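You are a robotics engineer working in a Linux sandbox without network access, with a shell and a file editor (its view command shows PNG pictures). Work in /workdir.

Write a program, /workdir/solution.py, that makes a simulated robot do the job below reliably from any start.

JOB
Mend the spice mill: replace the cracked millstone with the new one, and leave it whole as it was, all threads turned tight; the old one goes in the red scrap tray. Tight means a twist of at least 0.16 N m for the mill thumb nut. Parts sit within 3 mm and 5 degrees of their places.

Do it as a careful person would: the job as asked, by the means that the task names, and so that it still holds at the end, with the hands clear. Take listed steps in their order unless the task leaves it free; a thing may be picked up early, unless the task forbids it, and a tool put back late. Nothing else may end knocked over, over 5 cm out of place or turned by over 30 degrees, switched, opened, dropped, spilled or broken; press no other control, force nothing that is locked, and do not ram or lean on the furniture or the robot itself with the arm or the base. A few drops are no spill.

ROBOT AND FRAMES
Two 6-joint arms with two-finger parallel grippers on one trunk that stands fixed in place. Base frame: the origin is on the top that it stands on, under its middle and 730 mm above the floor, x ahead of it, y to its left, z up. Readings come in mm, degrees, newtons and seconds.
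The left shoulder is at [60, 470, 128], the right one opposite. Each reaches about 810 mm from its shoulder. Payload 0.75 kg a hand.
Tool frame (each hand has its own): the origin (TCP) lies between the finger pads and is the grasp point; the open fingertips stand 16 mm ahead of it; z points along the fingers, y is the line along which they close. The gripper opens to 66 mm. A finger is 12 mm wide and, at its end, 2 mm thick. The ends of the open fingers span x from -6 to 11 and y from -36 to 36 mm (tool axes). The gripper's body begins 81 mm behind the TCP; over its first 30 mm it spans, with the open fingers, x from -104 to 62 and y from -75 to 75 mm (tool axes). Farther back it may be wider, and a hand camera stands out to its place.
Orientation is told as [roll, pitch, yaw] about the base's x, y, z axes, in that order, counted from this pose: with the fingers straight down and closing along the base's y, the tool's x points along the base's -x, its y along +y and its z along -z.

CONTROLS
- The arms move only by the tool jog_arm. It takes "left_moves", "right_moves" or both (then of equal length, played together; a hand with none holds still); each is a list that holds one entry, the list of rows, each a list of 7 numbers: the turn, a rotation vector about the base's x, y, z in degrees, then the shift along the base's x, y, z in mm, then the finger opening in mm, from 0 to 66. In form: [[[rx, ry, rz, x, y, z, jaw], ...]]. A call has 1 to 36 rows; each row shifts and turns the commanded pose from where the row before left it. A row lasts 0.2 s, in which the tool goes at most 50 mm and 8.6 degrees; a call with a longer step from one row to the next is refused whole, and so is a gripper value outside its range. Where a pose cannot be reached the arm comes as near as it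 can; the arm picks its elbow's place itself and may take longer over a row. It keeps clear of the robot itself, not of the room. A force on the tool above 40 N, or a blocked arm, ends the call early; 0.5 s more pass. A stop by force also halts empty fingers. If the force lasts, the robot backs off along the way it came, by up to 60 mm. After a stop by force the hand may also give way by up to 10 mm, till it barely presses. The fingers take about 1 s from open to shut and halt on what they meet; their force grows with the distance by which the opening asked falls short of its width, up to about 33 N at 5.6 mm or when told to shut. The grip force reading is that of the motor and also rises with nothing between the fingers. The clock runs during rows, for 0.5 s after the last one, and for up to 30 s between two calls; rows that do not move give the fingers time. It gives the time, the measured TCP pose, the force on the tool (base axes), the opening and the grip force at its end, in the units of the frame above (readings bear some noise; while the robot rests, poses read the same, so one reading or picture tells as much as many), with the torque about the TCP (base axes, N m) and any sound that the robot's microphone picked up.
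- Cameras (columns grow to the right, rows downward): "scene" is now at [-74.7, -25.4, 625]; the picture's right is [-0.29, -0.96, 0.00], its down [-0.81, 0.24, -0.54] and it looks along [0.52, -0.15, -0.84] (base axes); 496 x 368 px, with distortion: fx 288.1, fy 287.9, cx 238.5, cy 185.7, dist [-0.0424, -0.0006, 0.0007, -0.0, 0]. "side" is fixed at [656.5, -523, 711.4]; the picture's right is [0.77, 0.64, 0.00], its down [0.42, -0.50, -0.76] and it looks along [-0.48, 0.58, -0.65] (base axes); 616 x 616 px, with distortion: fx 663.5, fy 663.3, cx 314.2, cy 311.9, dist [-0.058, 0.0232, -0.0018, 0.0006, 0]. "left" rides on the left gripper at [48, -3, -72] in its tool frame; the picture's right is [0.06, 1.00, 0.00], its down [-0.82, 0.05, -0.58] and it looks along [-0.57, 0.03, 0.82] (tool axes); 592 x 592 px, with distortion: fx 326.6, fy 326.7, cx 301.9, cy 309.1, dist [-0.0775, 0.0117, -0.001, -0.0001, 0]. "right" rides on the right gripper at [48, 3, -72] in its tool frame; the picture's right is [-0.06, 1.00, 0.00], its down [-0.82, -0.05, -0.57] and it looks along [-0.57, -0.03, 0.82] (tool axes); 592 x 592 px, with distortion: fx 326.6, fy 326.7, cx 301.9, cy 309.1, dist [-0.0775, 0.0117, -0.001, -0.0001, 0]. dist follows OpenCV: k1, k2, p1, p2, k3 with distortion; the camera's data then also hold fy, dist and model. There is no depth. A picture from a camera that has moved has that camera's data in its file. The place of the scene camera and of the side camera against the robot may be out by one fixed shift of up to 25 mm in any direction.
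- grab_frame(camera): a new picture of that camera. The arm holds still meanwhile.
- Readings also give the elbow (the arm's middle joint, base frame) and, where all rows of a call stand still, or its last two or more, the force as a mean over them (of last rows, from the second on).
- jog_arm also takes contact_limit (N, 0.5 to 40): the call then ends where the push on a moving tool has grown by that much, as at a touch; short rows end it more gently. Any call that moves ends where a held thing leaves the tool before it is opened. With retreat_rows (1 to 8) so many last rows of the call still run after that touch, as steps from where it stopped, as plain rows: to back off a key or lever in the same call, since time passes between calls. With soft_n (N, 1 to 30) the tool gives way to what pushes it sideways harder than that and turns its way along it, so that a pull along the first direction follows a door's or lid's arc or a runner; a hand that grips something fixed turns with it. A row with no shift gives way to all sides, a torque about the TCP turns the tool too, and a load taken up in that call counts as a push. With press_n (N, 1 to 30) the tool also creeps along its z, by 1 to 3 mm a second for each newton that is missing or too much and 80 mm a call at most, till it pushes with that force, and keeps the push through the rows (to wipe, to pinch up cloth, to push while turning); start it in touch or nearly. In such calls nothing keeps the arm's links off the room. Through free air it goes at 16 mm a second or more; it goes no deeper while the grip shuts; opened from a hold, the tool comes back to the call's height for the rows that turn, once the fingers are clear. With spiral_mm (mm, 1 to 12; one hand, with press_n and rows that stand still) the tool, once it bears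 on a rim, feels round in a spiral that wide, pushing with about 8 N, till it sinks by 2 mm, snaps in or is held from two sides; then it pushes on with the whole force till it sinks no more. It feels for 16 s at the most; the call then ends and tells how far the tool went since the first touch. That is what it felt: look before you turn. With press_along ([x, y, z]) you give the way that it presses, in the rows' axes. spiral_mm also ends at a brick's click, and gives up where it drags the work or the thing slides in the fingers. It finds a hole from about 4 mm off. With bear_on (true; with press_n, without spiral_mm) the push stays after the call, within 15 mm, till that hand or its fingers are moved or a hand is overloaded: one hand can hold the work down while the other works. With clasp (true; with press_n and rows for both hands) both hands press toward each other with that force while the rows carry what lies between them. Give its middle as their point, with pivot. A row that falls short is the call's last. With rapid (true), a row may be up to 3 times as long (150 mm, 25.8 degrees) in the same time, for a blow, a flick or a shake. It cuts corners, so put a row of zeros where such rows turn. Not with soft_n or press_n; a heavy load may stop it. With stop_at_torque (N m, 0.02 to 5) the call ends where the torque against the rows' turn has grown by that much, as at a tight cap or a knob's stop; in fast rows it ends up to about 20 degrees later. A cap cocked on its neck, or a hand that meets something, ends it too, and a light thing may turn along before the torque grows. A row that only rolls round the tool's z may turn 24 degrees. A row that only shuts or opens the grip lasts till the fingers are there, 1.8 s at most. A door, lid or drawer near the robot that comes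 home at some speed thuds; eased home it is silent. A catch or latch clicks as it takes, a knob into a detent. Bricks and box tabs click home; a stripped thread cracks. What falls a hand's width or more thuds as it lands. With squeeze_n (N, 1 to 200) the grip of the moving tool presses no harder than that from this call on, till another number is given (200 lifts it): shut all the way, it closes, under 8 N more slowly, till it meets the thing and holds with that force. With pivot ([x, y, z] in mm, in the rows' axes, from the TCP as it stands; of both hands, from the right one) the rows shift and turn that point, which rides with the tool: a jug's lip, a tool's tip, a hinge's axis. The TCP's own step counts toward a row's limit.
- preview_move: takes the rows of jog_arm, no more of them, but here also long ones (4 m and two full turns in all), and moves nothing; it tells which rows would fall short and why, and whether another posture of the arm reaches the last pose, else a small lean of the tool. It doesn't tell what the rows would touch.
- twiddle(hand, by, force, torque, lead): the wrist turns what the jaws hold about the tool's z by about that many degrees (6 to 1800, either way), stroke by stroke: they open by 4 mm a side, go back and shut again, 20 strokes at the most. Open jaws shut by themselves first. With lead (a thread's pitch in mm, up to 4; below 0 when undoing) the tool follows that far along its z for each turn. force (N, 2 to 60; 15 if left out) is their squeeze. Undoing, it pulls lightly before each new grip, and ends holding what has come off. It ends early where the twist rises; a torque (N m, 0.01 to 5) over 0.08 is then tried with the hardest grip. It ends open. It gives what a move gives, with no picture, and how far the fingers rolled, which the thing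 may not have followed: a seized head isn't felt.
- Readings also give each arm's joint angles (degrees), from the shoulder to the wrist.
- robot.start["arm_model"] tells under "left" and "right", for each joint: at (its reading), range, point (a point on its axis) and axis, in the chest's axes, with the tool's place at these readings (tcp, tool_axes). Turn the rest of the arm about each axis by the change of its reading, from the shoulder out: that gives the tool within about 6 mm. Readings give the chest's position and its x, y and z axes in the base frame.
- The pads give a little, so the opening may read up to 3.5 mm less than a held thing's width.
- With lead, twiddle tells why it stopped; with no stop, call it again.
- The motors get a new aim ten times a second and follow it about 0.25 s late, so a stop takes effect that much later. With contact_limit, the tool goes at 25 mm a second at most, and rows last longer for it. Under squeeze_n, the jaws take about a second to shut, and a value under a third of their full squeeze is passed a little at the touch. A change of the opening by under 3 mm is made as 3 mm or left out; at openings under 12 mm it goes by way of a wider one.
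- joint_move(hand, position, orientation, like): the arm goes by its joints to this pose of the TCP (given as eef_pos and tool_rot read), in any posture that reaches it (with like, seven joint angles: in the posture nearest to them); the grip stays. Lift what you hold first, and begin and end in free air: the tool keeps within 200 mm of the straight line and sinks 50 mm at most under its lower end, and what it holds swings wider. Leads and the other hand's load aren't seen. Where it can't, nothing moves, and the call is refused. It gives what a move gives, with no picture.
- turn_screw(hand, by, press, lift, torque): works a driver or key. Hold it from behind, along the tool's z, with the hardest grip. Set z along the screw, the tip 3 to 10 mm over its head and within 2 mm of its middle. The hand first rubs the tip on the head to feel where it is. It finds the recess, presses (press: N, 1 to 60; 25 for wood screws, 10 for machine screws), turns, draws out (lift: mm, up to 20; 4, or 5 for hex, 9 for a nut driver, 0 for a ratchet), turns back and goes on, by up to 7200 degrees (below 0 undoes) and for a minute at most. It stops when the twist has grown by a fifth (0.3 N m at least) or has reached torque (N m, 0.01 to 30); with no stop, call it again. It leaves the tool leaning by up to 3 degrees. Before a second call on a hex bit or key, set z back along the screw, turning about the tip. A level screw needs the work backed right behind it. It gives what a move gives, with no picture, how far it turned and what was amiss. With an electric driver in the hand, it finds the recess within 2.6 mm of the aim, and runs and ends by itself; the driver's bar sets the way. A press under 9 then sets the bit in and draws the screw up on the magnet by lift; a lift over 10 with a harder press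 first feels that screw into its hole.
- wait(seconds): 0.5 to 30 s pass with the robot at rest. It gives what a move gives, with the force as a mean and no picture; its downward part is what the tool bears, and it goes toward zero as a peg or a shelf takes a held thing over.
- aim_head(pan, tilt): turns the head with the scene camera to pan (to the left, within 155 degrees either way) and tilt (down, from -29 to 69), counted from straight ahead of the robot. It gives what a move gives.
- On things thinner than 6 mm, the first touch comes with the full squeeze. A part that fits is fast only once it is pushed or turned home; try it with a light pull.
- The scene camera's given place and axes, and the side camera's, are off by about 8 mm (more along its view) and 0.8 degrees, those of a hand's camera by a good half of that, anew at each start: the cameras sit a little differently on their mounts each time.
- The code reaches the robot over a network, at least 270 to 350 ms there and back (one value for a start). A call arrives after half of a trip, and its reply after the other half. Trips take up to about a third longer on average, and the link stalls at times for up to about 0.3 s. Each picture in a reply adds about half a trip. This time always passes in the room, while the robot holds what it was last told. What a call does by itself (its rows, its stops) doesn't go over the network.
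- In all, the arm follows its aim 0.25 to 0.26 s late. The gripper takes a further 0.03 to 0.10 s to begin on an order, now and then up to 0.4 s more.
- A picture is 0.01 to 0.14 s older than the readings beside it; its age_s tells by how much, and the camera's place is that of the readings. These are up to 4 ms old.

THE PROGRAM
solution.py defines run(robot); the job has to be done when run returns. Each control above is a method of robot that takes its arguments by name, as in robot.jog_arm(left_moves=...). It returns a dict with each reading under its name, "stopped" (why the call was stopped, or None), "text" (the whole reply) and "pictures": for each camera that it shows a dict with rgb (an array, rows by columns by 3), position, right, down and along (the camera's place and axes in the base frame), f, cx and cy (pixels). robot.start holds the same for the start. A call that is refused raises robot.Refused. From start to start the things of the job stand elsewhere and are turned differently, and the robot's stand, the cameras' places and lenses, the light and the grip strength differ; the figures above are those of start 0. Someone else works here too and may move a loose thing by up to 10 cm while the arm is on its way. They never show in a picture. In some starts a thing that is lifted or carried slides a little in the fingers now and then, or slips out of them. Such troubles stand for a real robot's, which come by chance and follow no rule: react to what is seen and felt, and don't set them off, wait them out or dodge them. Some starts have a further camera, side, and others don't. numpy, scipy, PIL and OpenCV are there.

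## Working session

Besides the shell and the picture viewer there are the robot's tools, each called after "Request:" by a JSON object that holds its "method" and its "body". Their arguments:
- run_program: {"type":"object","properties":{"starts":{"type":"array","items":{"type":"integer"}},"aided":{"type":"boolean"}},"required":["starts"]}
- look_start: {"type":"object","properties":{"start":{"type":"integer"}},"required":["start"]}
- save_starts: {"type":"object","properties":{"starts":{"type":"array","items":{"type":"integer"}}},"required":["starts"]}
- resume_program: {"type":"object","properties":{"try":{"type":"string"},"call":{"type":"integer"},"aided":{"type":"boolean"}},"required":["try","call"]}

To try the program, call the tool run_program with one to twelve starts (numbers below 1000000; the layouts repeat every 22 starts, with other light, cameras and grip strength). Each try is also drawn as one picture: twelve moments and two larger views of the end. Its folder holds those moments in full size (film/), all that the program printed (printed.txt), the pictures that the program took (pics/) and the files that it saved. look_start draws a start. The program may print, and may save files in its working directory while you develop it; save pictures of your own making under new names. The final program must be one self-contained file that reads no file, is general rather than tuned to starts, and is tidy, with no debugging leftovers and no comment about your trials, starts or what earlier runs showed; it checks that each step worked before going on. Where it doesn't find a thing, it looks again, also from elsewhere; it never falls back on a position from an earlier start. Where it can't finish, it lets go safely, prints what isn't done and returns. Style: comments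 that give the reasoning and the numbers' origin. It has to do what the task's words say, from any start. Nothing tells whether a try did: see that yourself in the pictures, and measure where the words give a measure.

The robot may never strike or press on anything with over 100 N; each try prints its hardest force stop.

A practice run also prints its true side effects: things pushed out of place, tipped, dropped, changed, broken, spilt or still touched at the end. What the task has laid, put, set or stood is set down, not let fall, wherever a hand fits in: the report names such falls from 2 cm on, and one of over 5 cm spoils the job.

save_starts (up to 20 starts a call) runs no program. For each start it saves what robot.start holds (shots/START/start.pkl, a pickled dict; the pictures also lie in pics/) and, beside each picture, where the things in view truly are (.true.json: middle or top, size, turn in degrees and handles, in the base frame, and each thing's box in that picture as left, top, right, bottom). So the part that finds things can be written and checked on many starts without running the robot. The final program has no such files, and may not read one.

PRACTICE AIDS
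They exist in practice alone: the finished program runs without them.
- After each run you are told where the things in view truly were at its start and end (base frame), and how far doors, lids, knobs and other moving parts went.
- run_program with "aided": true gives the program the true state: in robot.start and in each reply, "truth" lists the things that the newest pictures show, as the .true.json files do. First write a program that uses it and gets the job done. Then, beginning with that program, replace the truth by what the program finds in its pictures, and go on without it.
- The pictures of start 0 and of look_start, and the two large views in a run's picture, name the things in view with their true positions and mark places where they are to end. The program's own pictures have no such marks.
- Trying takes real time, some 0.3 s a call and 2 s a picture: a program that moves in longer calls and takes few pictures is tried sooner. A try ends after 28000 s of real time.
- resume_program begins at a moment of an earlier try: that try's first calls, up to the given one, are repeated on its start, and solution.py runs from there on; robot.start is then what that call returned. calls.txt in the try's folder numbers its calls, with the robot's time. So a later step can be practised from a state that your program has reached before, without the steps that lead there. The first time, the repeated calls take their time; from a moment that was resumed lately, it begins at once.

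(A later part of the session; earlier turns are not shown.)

```bash
cd /workdir && cat src/g_job.py
```

```text
# --------------------------------------------------------------------------
# The bench: what is where, and how a hand sees, takes and puts a part.
# --------------------------------------------------------------------------

PAD = np.array([2.0, 0.0, 11.0])   # where the pads bear, in the tool frame: they toe in at their tips
CLEAR = SPINDLE_TOP + 16           # a height that passes over the spindle and the crank's knob
LOW = 90.0                         # a height that passes over the parts on the table
ROLL = 162.0                       # the last joint stops at 170 degrees either way
BERTH = 160.0                      # at this distance from the robot's post the gripper's body clears it
HEAD = (0, 68)                     # pan and tilt at which the scene camera takes in most of the table


class Bench:

    def __init__(self, robot):
        self.robot = robot
        self.hands = [Hand(robot, side) for side in ('left', 'right')]
        self.hand = None          # the hand that is at work
        self.old_stone = Part('cracked millstone', STONE, 42, 52, 29, 26, 200, (163,), 60)
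        self.new_stone = Part('new millstone', STONE, 42, 52, 29, 26, 200, (163,), 60)
        self.sleeve = Part('drive sleeve', SLEEVE, 12.4, 85, 44, 20, 200, (154, 93), 60, [(91, 0)])
        self.hood = Part('mill hood', HOOD, 49.8, 33.8, 62, 46, 200, (52,), None, [(90, 0), (137, 0), (180, 0)])
        self.hopper = Part('mill hopper', HOPPER, 28.7, 92, 26, 57.4, 15, (102,), None, [(54, 0), (90, 0), (180, 0)])
        self.crank = Part('mill crank', CRANK, 45, 140.3, 8.5, 26, 200, (151,), 360, [(90, 90), (90, -90)])
        self.nut = Part('mill thumb nut', NUT, 14.9, 152.8, 9.5, 30, 200, (163,), None, [(90, 0), (180, 0)])
        self.fitted = [self.old_stone, self.sleeve, self.hood, self.hopper, self.crank, self.nut]
        self.parts = self.fitted + [self.new_stone]
        self.mill = None          # the mill as the scene camera first saw it
        self.tray = None
        self.shift = np.zeros(3)  # from the scene camera's places to those noted for the tray and the parts
        self.crank_yaw = None     # the way the crank pointed at first, in the mill's frame
        self.leaflet = None       # for each cell of a ground plan, the distance to the leaflet
        self.inland = None        # and that to the table's edge
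        self.bare = None          # the cells that were bare table at first

    # ---- Seeing from the head ----

    def survey(self):
        """The table as the head sees it, with the arms out of the picture unless they hold a part."""
        for hand in self.hands:
            if not hand.load:
                self.rest(hand)
        return Plan(View(self.robot.grab_frame(camera='scene')['pictures']['scene']))

    def find_things(self):
        """Find the mill, the tray and the new stone, turning the head if need be."""
        mill = tray = stone = None
        for pan, tilt in (HEAD, (0, 55), (30, 62), (-30, 62), (60, 68), (-60, 68)):
            self.robot.aim_head(pan=pan, tilt=tilt)
            plan = self.survey()
            if (pan, tilt) == HEAD:
                self.leaflet, self.inland, self.bare = room_round(plan.leaflet()), room_round(plan.top == 0), plan.bare
            mill = mill or plan.find(self.mill_shape([self.crank]), 'brass', 70, 52, range(0, 90, 15))
            tray = tray or plan.find(TRAY, 'red', 15, 78, range(0, 180, 15))
            stone = stone or plan.find(STONE, 'white', 25, 42, (0, 20, 40))
            if mill and tray and stone:
                break
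        else:
            raise Trouble('the mill, the tray or the new stone is not in view')
        if (pan, tilt) != HEAD:
            self.robot.aim_head(pan=HEAD[0], tilt=HEAD[1])
        dbg('scene', mill.at[:3, 3], mill.support, tray.at[:3, 3], tray.support, stone.at[:3, 3], stone.support)
        self.mill, self.tray, self.new_stone.at = mill.at, flat(tray.at), flat(stone.at)

    def free_spot(self, part, hands):
        """One of these hands, and for it a place with bare table for the part and the fingers
        round it, in easy reach and near the mill.  The place is as the scene camera has it."""
        plan, mill = self.survey(), self.hand.mill[:3, 3] - self.shift
        room, need = room_round(~plan.bare), max(part.radius + 22, 58)
        # The gripper's body needs 130 mm from tall things: the leaflet and the mill.
        spots = GROUND[(room > need - 15) & (length(GROUND + self.shift) > BERTH) & (length(GROUND - mill) < 600)]
        cells, best = cell_of(spots), (np.inf, None, None)
        for hand in hands if len(spots) else ():
            shoulder = hand.arm.shoulder * [1, 1, 0]
            reach, arm, way = length(spots - shoulder), *(np.linspace(end, spots, 12) for end in (shoulder, mill))
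            tall = np.minimum(self.leaflet[cell_of(arm)].min(0), self.leaflet[cell_of(way[4:])].min(0))
            lacks = [(30, need - room[cells]), (3, 110 - self.inland[cells]), (10, reach - 480), (10, 130 - tall),
                     (20, 145 - length(arm - mill).min(0)), (8, BERTH - 15 - length(way).min(0)),
                     (10, 230 - length(way - shoulder).min(0))]
            cost = (length(spots - mill) + abs(reach - 350) + 2 * self.effort(hand) + 80 * (hand is not self.hand)
                    + sum(weight * np.maximum(0, lack) for weight, lack in lacks))
            # The waist stops at 175 degrees, so places right behind the shoulder are out.
            cost[(reach < 200) | (reach > 560) | (spots[:, 0] < shoulder[0] - 0.8 * reach)] = np.inf
            if cost.min() < best[0]:
                best = cost.min(), hand, spots[cost.argmin()]
        if not best[1]:
            raise Trouble('there is no free place on the table')
        dbg(' spot', best[1].side, best[2], room[cell_of(best[2])], best[0])
        return best[1:]

    # ---- Seeing from the hand ----

    def mill_shape(self, without=()):
        return Shape([BASE] + [(part.shape, part.on_mill) for part in self.fitted if part not in without], 163)

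    def see_fingers(self, view):
        """The fingers in the hand's picture tell how its camera sits.  Their cut-outs
        also fit fairly well, so the search goes on until nearly every edge point fits."""
        hand, fingers = self.hand, Fingers(self.hand.width)
        view.blinds = []
        shifts = itertools.product((0, -4, 4, -8, 8), (0, -4, 4, -8, 8), (0, -7, 7, -14, 14))
        for shift in sorted(shifts, key=lambda shift: length(np.divide(shift, (1, 1, 2)))):
            fit = view.refine(fingers, pose(view.at[:3, :3] @ shift) @ hand.at, hand.at,
                              (6, 6, 6, 0.7, 0.7, 0.7), reaches=(14, 7, 3, 2))
            if fit.support > 0.92:
                dbg(' fingers', gap_between(hand.at, fit.at), fit.support)
                hand.learn(view, fingers, fit, hand.tool_for, (0.3, 0.3, 0.4, 0.15, 0.15, 0.15))
                break
        view.blinds = [(fingers, hand.at)]
        return fit.support > 0.92

    def see_mill(self, view, doubt=3.0, without=()):
        """Fit the mill, expected within about 'doubt' mm, and learn from it."""
        hand, shape = self.hand, self.mill_shape(without)
        doubts = (doubt,) * 2 + (min(doubt, 15),) + (min(1 + doubt / 5, 4),) * 2 + (1 + doubt / 2,)
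        fit = max((view.find(shape, raised(hand.mill, lift), doubts, 2.5 * doubt, (0, -20, 20) if doubt > 20 else (0,))
                   for lift in ((0, -15, 15) if doubt > 10 else (0,))), key=lambda fit: fit.score)
        dbg(' mill', gap_between(hand.mill, fit.at, 150 * UP), fit.support, fit.count, tru('spice mill base'))
        # A true fit has 0.55 to 0.9 of its points on edges, a chance one under 0.35.
        if fit.support < (0.55 if doubt > 10 else 0.45) or fit.count < 40:
            return False
        moved = length(gap_between(hand.mill, fit.at)[[0, 1, 5]])
        if hand.trained and moved > 3:
            hand.loosen(moved)
        hand.learn(view, shape, fit, hand.mill_for, (0.3, 0.3, 0.5, 0.2, 0.2, 0.3))
        return True

    def see_part(self, view, part, guess, within, yaws=(0,), blinds=(), slant=3, least=0.6):
        doubt = (max(within, 2),) * 2 + (1 + slant, slant, slant, 8 if len(yaws) == 1 else 180)
        fit = view.find(part.shape, guess, doubt, within, yaws, blinds, tries=4)
        fit = view.settle(part.shape, fit, guess, doubt, part.hold * UP, blinds)
        dbg(' part', part.name, fit.at[:3, 3], gap_between(guess, fit.at), fit.support, fit.count, tru(part.name))
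        return fit if fit.support > least and fit.count > 30 else None

    def see_on_mill(self, view, part, yaws=(0,)):
        """Measure how a part sits on the mill.  One picture gives depth to 1.5 mm only, and
        less for the white stone, so the part is fitted again at just the height of its seat.
        That fit counts unless the free one is elsewhere and clearly better."""
        mill, blinds = self.hand.mill, [(self.mill_shape([part]), self.hand.mill)]
        fit = self.see_part(view, part, mill @ part.on_mill, 3, yaws, blinds, least=0.5)
        if fit and part is not self.nut:
            near, droop = abs(fit.at[2, 3] - part.seat) < 3.5, 4 if part is self.crank else 0.3
            level = raised(flat(fit.at) if near else upright(mill[:3, 3], yaw_of(fit.at)), part.seat)
            pinned = view.refine(part.shape, fit.at if near else level, level, (3, 3, 0.2, droop, droop, 8), blinds)
            fit = pinned if near or pinned.score > fit.score - 0.05 else fit
        if fit:
            part.on_mill = inverse(mill) @ fit.at
        return fit

    def see_load(self):
        """Look, and measure how the held part sits in the fingers; it may have slid in them."""
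        hand, part = self.hand, self.hand.load
        view, doubt, fits = hand.look(), (3, 3, 3, 6, 6, 6), []
        # The fingers centre what they hold.
        guess = hand.at @ pose([0, -carry(hand.grip, hand.handle)[1], 0]) @ hand.grip
        for slide, (swing, spin) in itertools.product(np.arange(0, part.shape.height - part.hold + 4, 6),
                                                      ((0, 0), (10, 0), (-10, 0), (0, 12), (0, -12))):
            start = nudged(guess, np.r_[-slide * guess[:3, 2], swing * hand.at[:3, 1] + spin * guess[:3, 2]],
                           carry(hand.at, PAD))
            fit = view.refine(part.shape, start, start, doubt, reaches=(12, 6, 2.5))
            fits.append(view.settle(part.shape, fit, start, doubt, hand.handle))
            if fits[-1].support > 0.72:
                break
        fit = max(fits, key=lambda fit: fit.score)
        dbg(' load', part.name, gap_between(guess, fit.at), fit.support, fit.count, (inverse(hand.at) @ fit.at)[:3, 3], np.degrees((inverse(hand.at) @ fit.at)[:2, 2]), tru(part.name), len(fits))
        if fit.support < 0.55:
            raise Trouble(f'the {part.name} is not in the hand')
        hand.grip, hand.held_width = inverse(hand.at) @ fit.at, hand.width
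        view.blinds.append((part.shape, fit.at))
        return view

    # ---- Getting about ----

    def rest(self, hand):
        """Straight ahead of its shoulder and high up, an arm is out of the way and out of the picture."""
        goal = hand.arm.stance(hand.arm.shoulder * [1, 1, 0] + [330, 0, 320], np.zeros(3))
        if length(hand.at[:2, 3] - goal[:2, 3]) > 60:
            hand.go(hand.arm.above(hand.at, max(0, 320 - hand.at[2, 3])))
            hand.go(goal)

    def underside(self, at):
        """The height of the lowest point of the fingers and their load."""
        hand = self.hand
        tips = carry(at, [0, 0, 20])[2]
        return min(tips, hand.load.shape.foot(at @ hand.grip)[2] - 2) if hand.load else tips

    def crowding(self, at, opening, part=None, room=(3, 14)):
        """By how many mm in all the gripper at this pose lacks the room that is wanted
        round its fingers and round its body.  The part that it is after does not count."""
        fingers = Fingers(opening).hull()
        points, wanted = carry(at, np.vstack([fingers, GRIPPER])), np.repeat(room, [len(fingers), len(GRIPPER)])
        things = [(self.mill_shape([part]), self.hand.mill), (WALLS, self.tray), (POST, np.eye(4))]
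        things += [(FOOT, pose(hand.arm.shoulder * [1, 1, 0])) for hand in self.hands]
        things += [(other.shape, other.at) for other in self.parts if other not in (part, *self.fitted)]
        gaps = [shape.gaps(carry(inverse(place), points)) for shape, place in things]
        gaps += [self.leaflet[cell_of(points - self.shift)], np.r_[wanted[:len(fingers)], points[len(fingers):, 2]]]
        return sum(max(0, (wanted - gap).max()) for gap in gaps)

    def travel(self, goal):
        """Up, then across to above the goal, then down to it."""
        hand = self.hand
        start, end = hand.at[:3, 3], goal[:3, 3]
        if length((end - start)[:2]) > 30 or length(gap_between(hand.at, goal)[3:]) > 20:
            way = np.linspace(start, end, 20)
            berth = 150 + 100 * max(length(at[:2, 2]) for at in (hand.at, goal))   # a leaning hand needs more
            level = CLEAR if length((way - hand.mill[:3, 3])[:, :2]).min() < berth else LOW
            if self.underside(hand.at) < level - 8:
                hand.go(hand.arm.above(hand.at, level - self.underside(hand.at)), pace=20)
            hand.go(hand.arm.above(goal, max(0, level - self.underside(goal))))
        if abs(gap_between(hand.goal, goal)).max() > 0.1:
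            hand.go(goal, pace=25)

    def approach(self, goal, point):
        """Come to rest in free air at this pose, slantwise from above, so that
        all joints have taken up their slack and none has to come back."""
        hand = self.hand
        self.travel(hand.aside(raised(goal, 48), 14))
        hand.go(hand.aside(raised(goal, 16), 4), pace=12)
        for height, share, gain in ((8, 1.5, 0.9), (3, 0.4, 0.6), (0, 0, 0.5)):
            hand.step(hand.aside(raised(goal, height), share), point, gain)
        dbg(' approach', gap_between(goal, hand.at, point))

    def look_at(self, place, height, roll=0.0):
        """A picture with this place about in the middle of the part below the fingers;
        from higher up or farther back if something is in the gripper's way."""
        arm, options = self.hand.arm, []
        for up, back in sorted(itertools.product((0, 30, 60, 100), (0, 35, 70)), key=sum):
            point = np.array([-15 - back, 0, height + up])
            goal = arm.stance(place, point, arm.lean_for([place + 15 * UP], point + [15, 0, 0]), roll)
            options.append((self.crowding(goal, self.hand.jaw, room=(12, 7)), goal))
            if options[-1][0] < 1:
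                break
        self.travel(min(options, key=lambda option: option[0])[1])
        return self.hand.look()

    def overlook(self, roll=0.0, height=135.0):
        return self.look_at(carry(self.hand.mill, 90 * UP), height, roll)

    def find_mill(self):
        """Look at the mill from above; if it has been moved, search wider and from other sides."""
        self.hand.jaw = OPEN
        for roll, height, doubt in ((0, 135, 4), (0, 165, 15), (0, 165, 45), (60, 165, 45), (-60, 165, 45)):
            view = self.overlook(roll, height)
            if self.see_mill(view, doubt):
                if doubt > 10:
                    view = self.overlook()
                    self.see_mill(view)
                return view
        raise Trouble('the mill is not in view')

    def train(self):
        """Look at the mill from four sides with three openings, to learn the hand's offsets."""
        hand, fingers_seen = self.hand, False
        unknown = [self.crank] if self.crank_yaw is None else []
        hand.expect_mill(self.mill)
        for roll, height, opening, doubt in ((0, 160, 30, 15), (65, 145, 50, 5), (-65, 145, 66, 5), (0, 130, 66, 3)):
            hand.jaw = opening
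            view = self.overlook(roll, height)
            fingers_seen |= self.see_fingers(view)
            if not any(self.see_mill(view, wider, unknown) for wider in (doubt, 15, 45)):
                raise Trouble('the mill is not in view')
        if not fingers_seen:
            raise Trouble('the fingers cannot be made out')
        if length((hand.mill - self.mill)[:2, 3]) > 45:
            # The mill itself has been moved since the head saw it.
            shape = self.mill_shape([self.crank])
            fit = self.survey().view.find(shape, hand.mill, (25, 25, 15, 1.5, 1.5, 5), 40, tries=5)
            self.mill = fit.at if fit.support > 0.5 else hand.mill
        hand.trained, hand.scene_shift = True, (hand.mill - self.mill)[:3, 3] * [1, 1, 0]
        dbg(' state', hand.state)

    def effort(self, hand, *places):
        """A hand's way to the farthest of the mill and these places; far more if the leaflet stands in it."""
        ways = [np.linspace(hand.arm.shoulder, place, 30) for place in (self.mill[:3, 3], *places)]
        return max(length((way[-1] - way[0])[:2]) + 1000 * (self.leaflet[cell_of(way)].min() < 30) for way in ways)

    def nearest(self, *places):
        return min(self.hands, key=lambda hand: self.effort(hand, *places))

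    def use(self, hand):
        """Work on with this hand; the other one goes to rest."""
        if self.hand and self.hand.load:
            return
        if hand is not self.hand:
            if self.hand:
                self.rest(self.hand)
            self.hand = hand
            dbg('USE', hand.side)
            if hand.trained:
                hand.loosen(4)
                self.find_mill()
        if not hand.trained:
            self.train()
        # The two hands' ideas of a place differ by some centimetres.
        change, self.shift = pose(hand.scene_shift - self.shift), hand.scene_shift
        self.tray = change @ self.tray
        for part in self.parts:
            part.at = change @ part.at

    # ---- Taking ----

    def pad(self, part):
        """The nut is held on the roll axis, so that it can be turned."""
        return PAD - [1.2, 0, 0] if part is self.nut else PAD

    def grasp(self, part, at, lean, roll=0.0):
        """The tool's pose for holding a part that has this pose."""
        # Fingers that lean far dip one corner of their tips, so they go a little higher.
        arm, place = self.hand.arm, carry(at, (part.hold + max(0, lean - 25) / 8) * UP)
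        if part is self.crank:
            # Along the crank, or up to 30 degrees off if the last joint would be near its stop, here or at the mill.
            rolls = np.array([wrap(bearing(spot[:3, 3] - arm.shoulder) - yaw_of(spot))
                              for spot in (at, self.hand.mill @ upright(UP, self.crank_yaw))])
            roll = rolls[0] + min(range(-30, 31, 5), key=lambda skew: max(150, *abs(rolls + skew)) + 0.1 * abs(skew))
        slant = np.cross(UP, at[:3, 2])
        return nudged(arm.stance(place, self.pad(part), lean, roll), np.r_[0, 0, 0, np.degrees(slant)], place)

    def lean(self, part, *places):
        """The lean at which the hand can take a part over the spindle and to these places."""
        over = carry(self.hand.mill, (SPINDLE_TOP + part.hold + 55) * UP)
        places = [over] + [place * [1, 1, 0] + (part.hold + 80) * UP for place in places]
        return 0 if part in (self.nut, self.crank) else self.hand.arm.lean_for(places, PAD)

    def hover(self, part):
        """How far above the grasp the fingertips are well over the part's top."""
        return part.shape.height - part.hold + 13

    def close(self, part, at, squeeze=None, handle=None, width=None):
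        hand = self.hand
        hand.set_jaw(0, squeeze_n=squeeze or part.squeeze)
        dbg(' close', part.name, gap_between(hand.goal, hand.at), hand.width, hand.reply[hand.side + '_grip_force'])
        if not -4.5 < hand.width - (width or part.width) < 2:
            raise Trouble(f'the fingers did not close on the {part.name}')
        hand.load, hand.grip, hand.held_width = part, inverse(hand.at) @ at, hand.width
        hand.handle = part.hold * UP if handle is None else handle

    def open(self):
        hand = self.hand
        hand.load = None
        hand.set_jaw(hand.held_width + 19)

    def lose(self, part, at):
        """Note that a part is no longer where it was thought to be."""
        if part in self.fitted:
            self.fitted.remove(part)
        part.lost, part.at, part.hand = True, flat(at), None

    def check_on_mill(self, part):
        """Look from where the hand is, and measure the mill and this part on it."""
        view = self.hand.look()
        if not self.see_mill(view):
            self.find_mill()
            raise Trouble('the mill has moved')
        if not self.see_on_mill(view, part):
            self.lose(part, self.hand.mill @ part.on_mill)
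            raise Trouble(f'the {part.name} is not in its place')

    def grasp_on_mill(self, part, lean=0, roll=0.0):
        hand = self.hand
        hand.jaw = min(OPEN, part.width + 20)

        def goal():
            return self.grasp(part, hand.mill @ upright(part.on_mill[:3, 3], yaw_of(part.on_mill)), lean, roll)

        self.approach(raised(goal(), self.hover(part)), PAD)
        self.check_on_mill(part)
        if length(gap_between(hand.goal, goal(), PAD)[[0, 1, 5]]) > 7:
            raise Trouble(f'the {part.name} has moved')
        hand.descend(goal(), PAD)
        self.close(part, hand.mill @ part.on_mill)

    def credible(self, view, part, fit):
        """Edges alone also fit the mill, the other parts and the leaflet's drawings.  So a part has
        to be mostly in sight, have its own colour, rest on something, and not be inside anything."""
        if not fit:
            return False
        mill, foot, points = self.mill_shape([part]), part.shape.foot(fit.at), carry(fit.at, part.shape.stuff)
        seen = view.in_sight(points, view.blinds + [(mill, self.hand.mill)])
        if seen.mean() < 0.4 or foot[2] < -12 or not self.leaflet[cell_of(foot - self.shift)]:
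            return False
        columns, rows = np.round(view.project(points[seen])).astype(int).T
        tints, (least, most) = view.tints[rows, columns], TINTS[part.shape]
        on_mill = carry(inverse(self.hand.mill), points)
        # The new stone's place is known from the head's picture only, to about 12 mm.
        gaps = np.min([other.shape.gaps(carry(inverse(other.at), points))
                       for other in self.parts if other not in (part, *self.fitted)] + [np.full(len(points), 99)], 0)
        return (((tints > least) & (tints < most)).all(1).mean() > 0.45
                and (mill.solid(on_mill) | (gaps < -12)).mean() < 0.2
                and (foot[2] < 16 or min(gaps.min(), mill.gaps(on_mill).min()) < 6))

    def find_on_table(self, part):
        """Look for a part where it was left, and as far round about as someone may have moved it."""
        hand, place = self.hand, part.at[:3, 3] * [1, 1, 0]
        hand.jaw = OPEN
        view = self.look_at(place + part.shape.height * UP, 120)
        for within in (25, 120):
            fit = self.see_part(view, part, upright(place + 3 * UP, yaw_of(part.at)), within,
                                range(0, part.period or 1, 15), [(self.mill_shape(), hand.mill)], 10)
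            if (fit and within < 50 and fit.support > 0.8) or self.credible(view, part, fit):
                part.at = fit.at
                return
        self.lose(part, part.at)
        raise Trouble(f'the {part.name} is not where it was left')

    def pick_up(self, part, grasp, hover, handle=None, width=None):
        """Take a part from the table; grasp(pose) gives the tool's pose for it."""
        hand, goal = self.hand, grasp(part.at)
        dbg('PICK UP', part.name, hand.arm.posture(goal))
        way = part.at[:3, 2] if handle is None else -goal[:3, 2]
        hand.jaw = min(OPEN, (width or part.width) + 20)
        part.tried.append(goal)
        self.approach(pose(hover * way) @ goal, PAD)
        fit = self.see_part(hand.look(), part, part.at, 6)
        if not fit or length(gap_between(goal, grasp(fit.at), PAD)[:2]) > 8:
            raise Trouble(f'the {part.name} has moved')
        part.at = fit.at
        hand.descend(grasp(part.at), PAD, way)
        self.close(part, part.at, None, handle, width)
        part.tried = []
        hand.rise(15, PAD)
        self.see_load()

    # ---- Putting ----

    def lower(self, at, tight, last, guided=-np.inf):
        """Lower the held part along the z of the pose 'at', slowly near the heights in
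        'tight', down to the height 'last'.  Gives whether something held it up.  Below
        the height 'guided' the mill leads the part, and the hand goes along with that."""
        hand = self.hand
        mouth, line = hand.grip[:3, 3], at @ inverse(hand.grip)
        height, free = hand.goal[2, 3] - line[2, 3], [np.clip(hand.force, -4, 3)]
        while height > last:
            if height < guided:
                drift = gap_between(hand.goal, hand.at, mouth)[:3] * [1, 1, 0]
                sideways = (hand.force - np.median(free[:6], 0)) * [1, 1, 0]
                # The arm gives about a millimetre to the newton; readings stray by 3 N.
                give = 0.4 * sideways * max(0, 1 - 3 / (length(sideways) + 1e-6))
                hand.goal, line = pose(drift) @ hand.goal, pose(drift + give) @ line
            height -= np.clip(min([height - z - 4 for z in tight if height > z - 4.5], default=0), 1.5, 7)
            hand.step(raised(line, height), mouth)
            # A joint may just have stuck; then a little more push sets it going.
            for push in range(5):
                behind = gap_between(hand.goal, hand.at, mouth)[2]
                dbg(' again' if push else ' lower', height, gap_between(hand.goal, hand.at, mouth), fz(hand), hand.hang)
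                if behind > 0.3 and hand.force[2] > np.median(free, 0)[2] + 8 or push == 4:
                    return True
                if behind < 2.5:
                    break
                hand.step(hand.goal, mouth)
            free.append(hand.force)
        return False

    def held_as(self, place, yaw=None, period=None, roll=0.0):
        """The held part's pose upright at a place, with the last joint at 'roll', or as
        nearly so as the wanted yaw, give or take whole periods, allows."""
        hand = self.hand
        natural = (yaw_of(hand.at @ hand.grip) + bearing(place - hand.arm.shoulder)
                   - bearing(hand.at[:3, 1]) + 90 - roll)
        return upright(place, natural + (wrap(yaw - natural, period) if period else 0))

    def bring(self, at):
        """Bring the held part to this pose, in free air."""
        self.approach(at @ inverse(self.hand.grip), self.hand.grip[:3, 3])

    def ease_off(self, share=1.5):
        """Take back the push with which the held part was set down."""
        hand = self.hand
        hand.shove([[0, 0, share * max(0, hand.at[2, 3] - hand.goal[2, 3]), 0, 0, 0]])

    def let_go(self):
        hand, part = self.hand, self.hand.load
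        part.at = hand.at @ hand.grip
        self.open()
        dbg(' opened', gap_between(part.at, hand.at @ hand.grip), tru(part.name))
        hand.rise(10, PAD)
        hand.go(raised(hand.at, self.hover(part) + 5), pace=10)

    def set_down(self, place, floor=0.0):
        """Stand the held part at a place, and see that it stands there."""
        hand, part = self.hand, self.hand.load
        dbg('SET DOWN', part.name, place)
        self.see_load()
        if not self.lower(self.held_as(place * [1, 1, 0]), (floor + 3, floor - 3), floor - 12):
            raise Trouble(f'the {part.name} did not touch down')
        dbg(' touched', (hand.at @ hand.grip)[2, 3], tru(part.name))
        if (hand.at @ hand.grip)[2, 3] > floor + 9:
            raise Trouble(f'something is in the way of the {part.name}')
        self.ease_off()
        self.let_go()
        view = hand.look()
        fit = self.see_part(view, part, part.at, 6)
        if not fit:
            self.lose(part, part.at)
            raise Trouble(f'the {part.name} does not stand where it was put')
        part.at, part.hand = fit.at, hand
        return view
```

```bash
cd /workdir && cat src/h_astray.py; cat tmp/x_mix.py tmp/harness.py tmp/mk.py
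```

```text
# --------------------------------------------------------------------------
# Parts that have gone astray: finding them, and standing them up again.
# --------------------------------------------------------------------------

KNOB = np.array([66.0, 0.0, 24.5])   # the crank's knob, 20 mm thick, by which it is held when it has fallen over
LEANS = np.arange(-50, 51, 2.5)      # beyond these the gripper's body would be lower than the table


def leaning(place, towards, lean):
    """The tool with its pads at a place, its fingers pointing down and by 'lean' towards a bearing."""
    rotation = turn(-lean * heading(towards + 90)) @ turn(towards * UP) @ FINGERS_DOWN
    return pose(place - rotation @ PAD, rotation)


def erecting(grip):
    """The lean at which a part that is held like this stands upright."""
    return np.degrees(np.arctan2(-grip[0, 2], -grip[2, 2]))


class Recovery(Bench):

    def on_spindle(self, part):
        """Whether a part that has gone missing near the mill has dropped onto the spindle."""
        hand = self.hand
        if length((part.at - hand.mill)[:2, 3]) > 110:
            return False
        view = self.overlook()
        self.see_mill(view)
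        fits = [self.see_part(view, part, upright(carry(hand.mill, height * UP), yaw_of(part.at)), 5,
                              range(0, part.period or 1, 15), [(self.mill_shape(), hand.mill)], 6, 0.55)
                for height in (part.seat, *part.tight)]
        fit = max((fit for fit in fits if self.credible(view, part, fit)), key=lambda fit: fit.score, default=None)
        if not fit or length((fit.at - hand.mill)[:2, 3]) > 8 or tilt_of(fit.at) > 15:
            return False
        part.on_mill = inverse(hand.mill) @ fit.at
        self.fitted.append(part)
        self.see_on_mill(view, part)
        return True

    def strays(self, part):
        """Places of things on what was bare table: those that are not known parts first, then the nearest."""
        new = cv2.erode(self.bare.astype(np.uint8), disc(5)) & ~self.survey().bare
        _, _, sizes, middles = cv2.connectedComponentsWithStats(new.astype(np.uint8))
        places = [(GROUND[int(row), int(column)] + self.shift) * [1, 1, 0]
                  for (column, row), size in zip(middles[1:], sizes[1:, 4]) if size > 8]
        known = [other.at[:3, 3] for other in self.parts if other not in (part, *self.fitted)]
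        dbg(' strays', places)
        return sorted(places, key=lambda place: (any(length((place - other)[:2]) < 55 for other in known),
                                                 length(place - part.at[:3, 3])))

    def places_to_look(self, part):
        """Places and heights: where it was last, what the head sees, and then what is hidden from the head."""
        last, mill = part.at[:3, 3] * [1, 1, 0], self.hand.mill[:3, 3]
        yield last, (2,)
        yield from ((place, (2, 20)) for place in self.strays(part)[:3])
        yield mill, (35, 70, 105)
        yield from ((mill + 110 * heading(angle), (2, 35)) for angle in range(0, 360, 90))
        yield self.tray[:3, 3], (4,)
        yield from ((last + 170 * heading(angle), (2,)) for angle in range(0, 360, 60))

    def see_anyhow(self, view, part, place, within, heights):
        """The best fit over all the ways in which the part may lie, flat or propped on something."""
        shape, blinds, trials = part.shape, [(self.mill_shape(), self.hand.mill)], []
        for height, (tilt, spin) in itertools.product(heights, [(0, 0), *part.rests, (20, 0), (45, 0)]):
            bearings = range(0, 360 if 0 < tilt < 180 else part.period or 1, 15)
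            guesses = [shape.laid(place + height * UP, tilt, towards, spin) for towards in bearings]
            # A propped part has more freedom to fit by chance, so it has to fit better.
            bias, slant = (0.05, 8) if tilt in (20, 45) else (0, 3)
            doubt = (10, 10, 6, slant, slant, 8)
            for start in view.starts(shape, guesses, within, blinds, 3):
                fit = view.refine(shape, start, start, doubt, blinds, (10, 5, 2.5))
                if fit.support > 0.35 and self.credible(view, part, fit):
                    trials.append((fit.score - bias, fit, start, doubt, bias))
        best = (0.44, None)   # true fits score 0.47 to 0.87
        for _, fit, start, doubt, bias in sorted(trials, key=lambda trial: -trial[0])[:4]:
            fit = view.settle(shape, fit, start, doubt, part.hold * UP, blinds)
            dbg(' anyhow', part.name, shape.foot(fit.at), tilt_of(fit.at), fit.support, fit.score - bias, fit.count, tru(part.name))
            if fit.score - bias > best[0] and fit.support > 0.62 and self.credible(view, part, fit):
                best = fit.score - bias, fit
        return best[1]

    def search(self, part):
        """Find a part, however it lies: first from afar, then from close by to be sure."""
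        for place, heights in self.places_to_look(part):
            if self.effort(self.hand, place) > 620:
                self.use(self.nearest(place))
            hand, cell = self.hand, cell_of(place - self.shift)
            if (self.effort(hand, place) > 750 or length((place - hand.arm.shoulder)[:2]) < 150
                    or length(place) < 60 or not self.inland[cell]):
                continue
            hand.jaw = OPEN
            fit = self.see_anyhow(self.look_at(place, 170), part, place, 120, heights)
            for roll in (0, 70, -70) if fit else ():
                foot = part.shape.foot(fit.at)
                part.at = fit.at   # so that the hand keeps clear of it
                view = self.look_at(foot, 3 * min(part.radius, 35) + 12, roll)
                close = self.see_anyhow(view, part, foot * [1, 1, 0], 15, (2, foot[2]) if foot[2] > 8 else (2,))
                if close:
                    part.at = close.at
                    return
        raise Trouble(f'the {part.name} is not to be found')

    def handy(self, part, lean):
        """Whether a part on the table can be taken in the usual way."""
        goal = self.grasp(part, part.at, lean)
        crowding = self.crowding(goal, min(OPEN, part.width + 20), part)
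        dbg(' handy', part.name, tilt_of(part.at), len(part.tried), self.hand.arm.reaches(goal), crowding)
        return tilt_of(part.at) < 20 and len(part.tried) < 2 and self.hand.arm.reaches(goal) and crowding < 9

    def easiest(self, options, opening, part):
        """Of some (cost, tool's pose, label), the label of the best that the arm can take up.
        A mm of room that is lacking counts like 2 degrees, and so does a pose that has failed before."""
        arm, best = self.hand.arm, (np.inf, None)
        for cost, goal, label in sorted(options, key=lambda option: option[0]):
            crowding = self.crowding(goal, opening, part) if cost < best[0] else np.inf
            cost += 2 * crowding + sum(max(0, 50 - length(gap_between(goal, tried)[3:])) for tried in part.tried)
            if cost < best[0] and crowding < 25 and arm.reaches(goal) and arm.reaches(raised(goal, 70)):
                best = min(best, (cost + 0.04 * abs(arm.posture(goal)[[3, 5]]).sum(), label), key=lambda option: option[0])
        dbg(' easiest', best)
        if best[1] is None:
            raise Trouble(f'the hand cannot get at the {part.name}')
        return best[1]

    def pick_up_anyhow(self, part):
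        """Take a part across a level diameter, leaning towards its top as far as is needed to right it."""
        handle, width = (KNOB, 20) if part is self.crank else (part.hold * UP, part.width)

        def grasp(at, side, lean):
            # An upright or upturned part can be taken from any side; a lying one only along its axis.
            towards = side + (bearing(at[:3, 2]) if lying else 0)
            goal = leaning(carry(at, handle), towards, lean)
            tips = carry(goal, Fingers(width).hull())[:, 2].min()
            return raised(goal, max(0, part.shape.foot(at)[2] + 2.5 - tips))

        lying, options = 20 < tilt_of(part.at) < 160, []
        for side, lean in itertools.product(range(0, 360, 180 if lying else 20), LEANS[::2]):
            goal = grasp(part.at, side, lean)
            # The leans at which it would then stand or lie.  The camera's side of the
            # gripper can dip by 50 degrees, the mount's by 38.
            erect = erecting(inverse(goal) @ part.at)
            cost = min(tilt / 2 + 2 * max(0, needed - 50, -38 - needed) + 0.15 * abs(needed)
                       for tilt, _ in [(0, 0), *part.rests] for needed in (erect - tilt, erect + tilt))
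            options.append((cost + 0.15 * abs(lean), goal, (side, lean)))
        side, lean = self.easiest(options, min(OPEN, width + 20), part)
        self.pick_up(part, lambda at: grasp(at, side, lean), part.radius + 15, handle, width)

    def set_down_anyhow(self, place):
        """Set the held part down upright, or else on its side as a step towards that."""
        hand, part, options = self.hand, self.hand.load, []
        if length((hand.at - hand.mill)[:2, 3]) < 80:
            hand.rise(CLEAR - self.underside(hand.at), PAD)
        for towards, lean in itertools.product(range(0, 360, 30), LEANS):
            at = leaning(place, towards, lean) @ hand.grip
            at = pose(place - part.shape.foot(at)) @ at
            cost = min(tilt / 2 + 2 * abs(tilt_of(at) - tilt) for tilt, _ in [(0, 0), *part.rests])
            # On its side, it should point a way from which the arm can right it next.
            if tilt_of(at) > 45 and not hand.arm.reaches(leaning(place + 15 * UP, bearing(at[:3, 2]), -42)):
                cost += 40
            options.append((cost, at @ inverse(hand.grip), at))
        at = self.easiest(options, hand.width + 19, part)
        self.bring(raised(at, 18))
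        self.see_load()
        dbg('LAY', part.name, tilt_of(at), tilt_of(hand.at @ hand.grip), hand.joints)
        if not self.lower(at, (3, -3), -14):
            raise Trouble(f'the {part.name} did not touch down')
        self.ease_off()
        self.let_go()

    def retrieve(self, part):
        """Find a lost part, and leave it upright and in a place where it is easily taken.  The
        hand turns it by up to 90 degrees at a time, so one that is upside down takes two goes."""
        if self.hand.load is not part and self.on_spindle(part):
            part.lost = False
        for _ in range(5):
            if not part.lost:
                return
            if self.hand.load is not part:
                self.search(part)
                if not part.awkward and self.handy(part, self.lean(part, part.at[:3, 3])):
                    part.lost = False
                    return
            place = self.free_spot(part, [self.hand])[1] + self.shift
            if self.hand.load is not part:
                self.pick_up_anyhow(part)
            self.set_down_anyhow(place)
            part.awkward, part.hand = False, self.hand
        raise Trouble(f'the {part.name} cannot be stood up')

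# practice of the recovery: in some layouts one part is let go on its way back to the mill
WHICH={(154,3):'sleeve',(171,-23):'nut',(146,-33):'crank',(165,-7):'hopper',(170,-83):'hood',(149,67):'sleeve',(131,-19):'nut'}
main0=main
def main(r):
    c=np.array(r.truth['spice mill base']['centre'][:2]); name=next((n for k,n in WHICH.items() if length(c-k)<2.5),None)
    rng=np.random.default_rng(int(abs(c).sum())); armed=set(); go=Hand.go; put_on=Job.put_on; todo=[name]
    def arming(j,part):
        if todo[0] and todo[0] in part.name: armed.add(part); todo[0]=None
        return put_on(j,part)
    def slipping(hand,goal,pace=35.0):
        part=hand.load
        if part not in armed or length((goal-hand.at)[:2,3])<60: return go(hand,goal,pace)
        armed.remove(part)
        aims=hand.way_to(raised(goal,hand.sag(goal)),pace)
        far=np.array([length((hand.arm.forward(a+hand.state[:6])[0]-hand.mill)[:2,3]) for a in aims])
        k=int(rng.choice(np.flatnonzero(far>min(95,far.max()-1))))
        poses=[hand.arm.forward(a)[0] for a in [hand.aim]+aims[:k+2]]
        rows=[[*np.roll(gap_between(a,b),3).tolist(),0.0 if i<k else min(66,hand.width+12)] for i,(a,b) in enumerate(zip(poses,poses[1:]))]
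        rows=[[*(np.array(x[:6])/2).tolist(),x[6]] for x in rows for _ in (0,1)] if max(length(np.array(x[:3])) for x in rows)>8.4 or max(length(np.array(x[3:6])) for x in rows)>49 else rows
        for i in range(0,len(rows),36): hand.note(r.jog_arm(**{hand.side+'_moves':[rows[i:i+36]]}))
        hand.note(r.jog_arm(**{hand.side+'_moves':[[[0,0,0,0,0,0,0]]]})); hand.reset_aim()
        dbg('DROP',part.name,far[k])
        raise Trouble('let go on purpose')
    Hand.go=slipping; Job.put_on=arming
    main0(r)


# ---- dev harness ----
import pickle, time, traceback
np.set_printoptions(suppress=True,precision=1,linewidth=250)
class Overtime(BaseException): pass
class Log:
    def __init__(s,robot):
        s.r=robot; s.start=robot.start; s.last=robot.start; s.log=[('start',{},robot.start)]; s.Refused=robot.Refused; s.out=open('out.txt','w'); s.n=0; s.truth={t['name']:t for t in robot.start.get('truth',[])}; s.t0=time.time(); s.wall=0
    def __getattr__(s,n):
        f=getattr(s.r,n)
        def g(**k):
            if s.last['clock']>SIM_CAP or time.time()-s.t0>WALL_CAP: raise Overtime()
            t=time.time(); o=f(**k); s.n+=1; s.wall+=time.time()-t
            s.log.append((n,k,{**o,'wall':time.time()-t,'pictures':{c:{**p,'rgb':cv2.imencode('.png',p['rgb'])[1]} for c,p in o.get('pictures',{}).items()}}))
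            if 'left_eef_pos' in o: s.last=o
            if 'truth' in o: s.truth.update({t['name']:t for t in o['truth']})
            if o.get('stopped'): dbg('STOPPED',o['stopped'])
            if 'heard' in o.get('text',''): dbg('SOUND',[l for l in o['text'].split('\n') if 'heard' in l])
            return o
        return g
    def save(s): dbg('WALL',time.time()-s.t0,'in calls',s.wall,'cpu',time.process_time()); pickle.dump(s.log,open('log.pkl','wb')); s.out.flush()
LOG=None; SIM_CAP=2200; WALL_CAP=10000
def dbg(*a):
    print(f'[{LOG.n} {LOG.last["clock"]:.0f}s]',*[round(float(x),2) if isinstance(x,(float,np.floating)) else x for x in a],file=LOG.out,flush=True)
def fz(h): return np.array(h.reply[h.side+'_wrist_force']).round().astype(int)
def tru(name):
    t=LOG.truth.get(name)
    return '' if not t else 'T'+str([*[int(x) for x in t.get('centre',t.get('top'))],int(t['yaw']),t.get('tilt')]).replace(' ','')
main=run
def run(robot):
    global LOG
    LOG=Log(robot)
    try: main(LOG)
    except (Exception,Overtime): print(traceback.format_exc()[-700:]); dbg(traceback.format_exc()[-1200:])
    finally: LOG.save()
import sys,glob
src=''.join(open(f).read() for f in sorted(glob.glob('/workdir/src/[a-y]_*.py')))
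open('/workdir/solution.py','w').write(src+open('/workdir/tmp/harness.py').read()+''.join(open(f).read() for f in sys.argv[1:]))
compile(open('/workdir/solution.py').read(),'s','exec')
```

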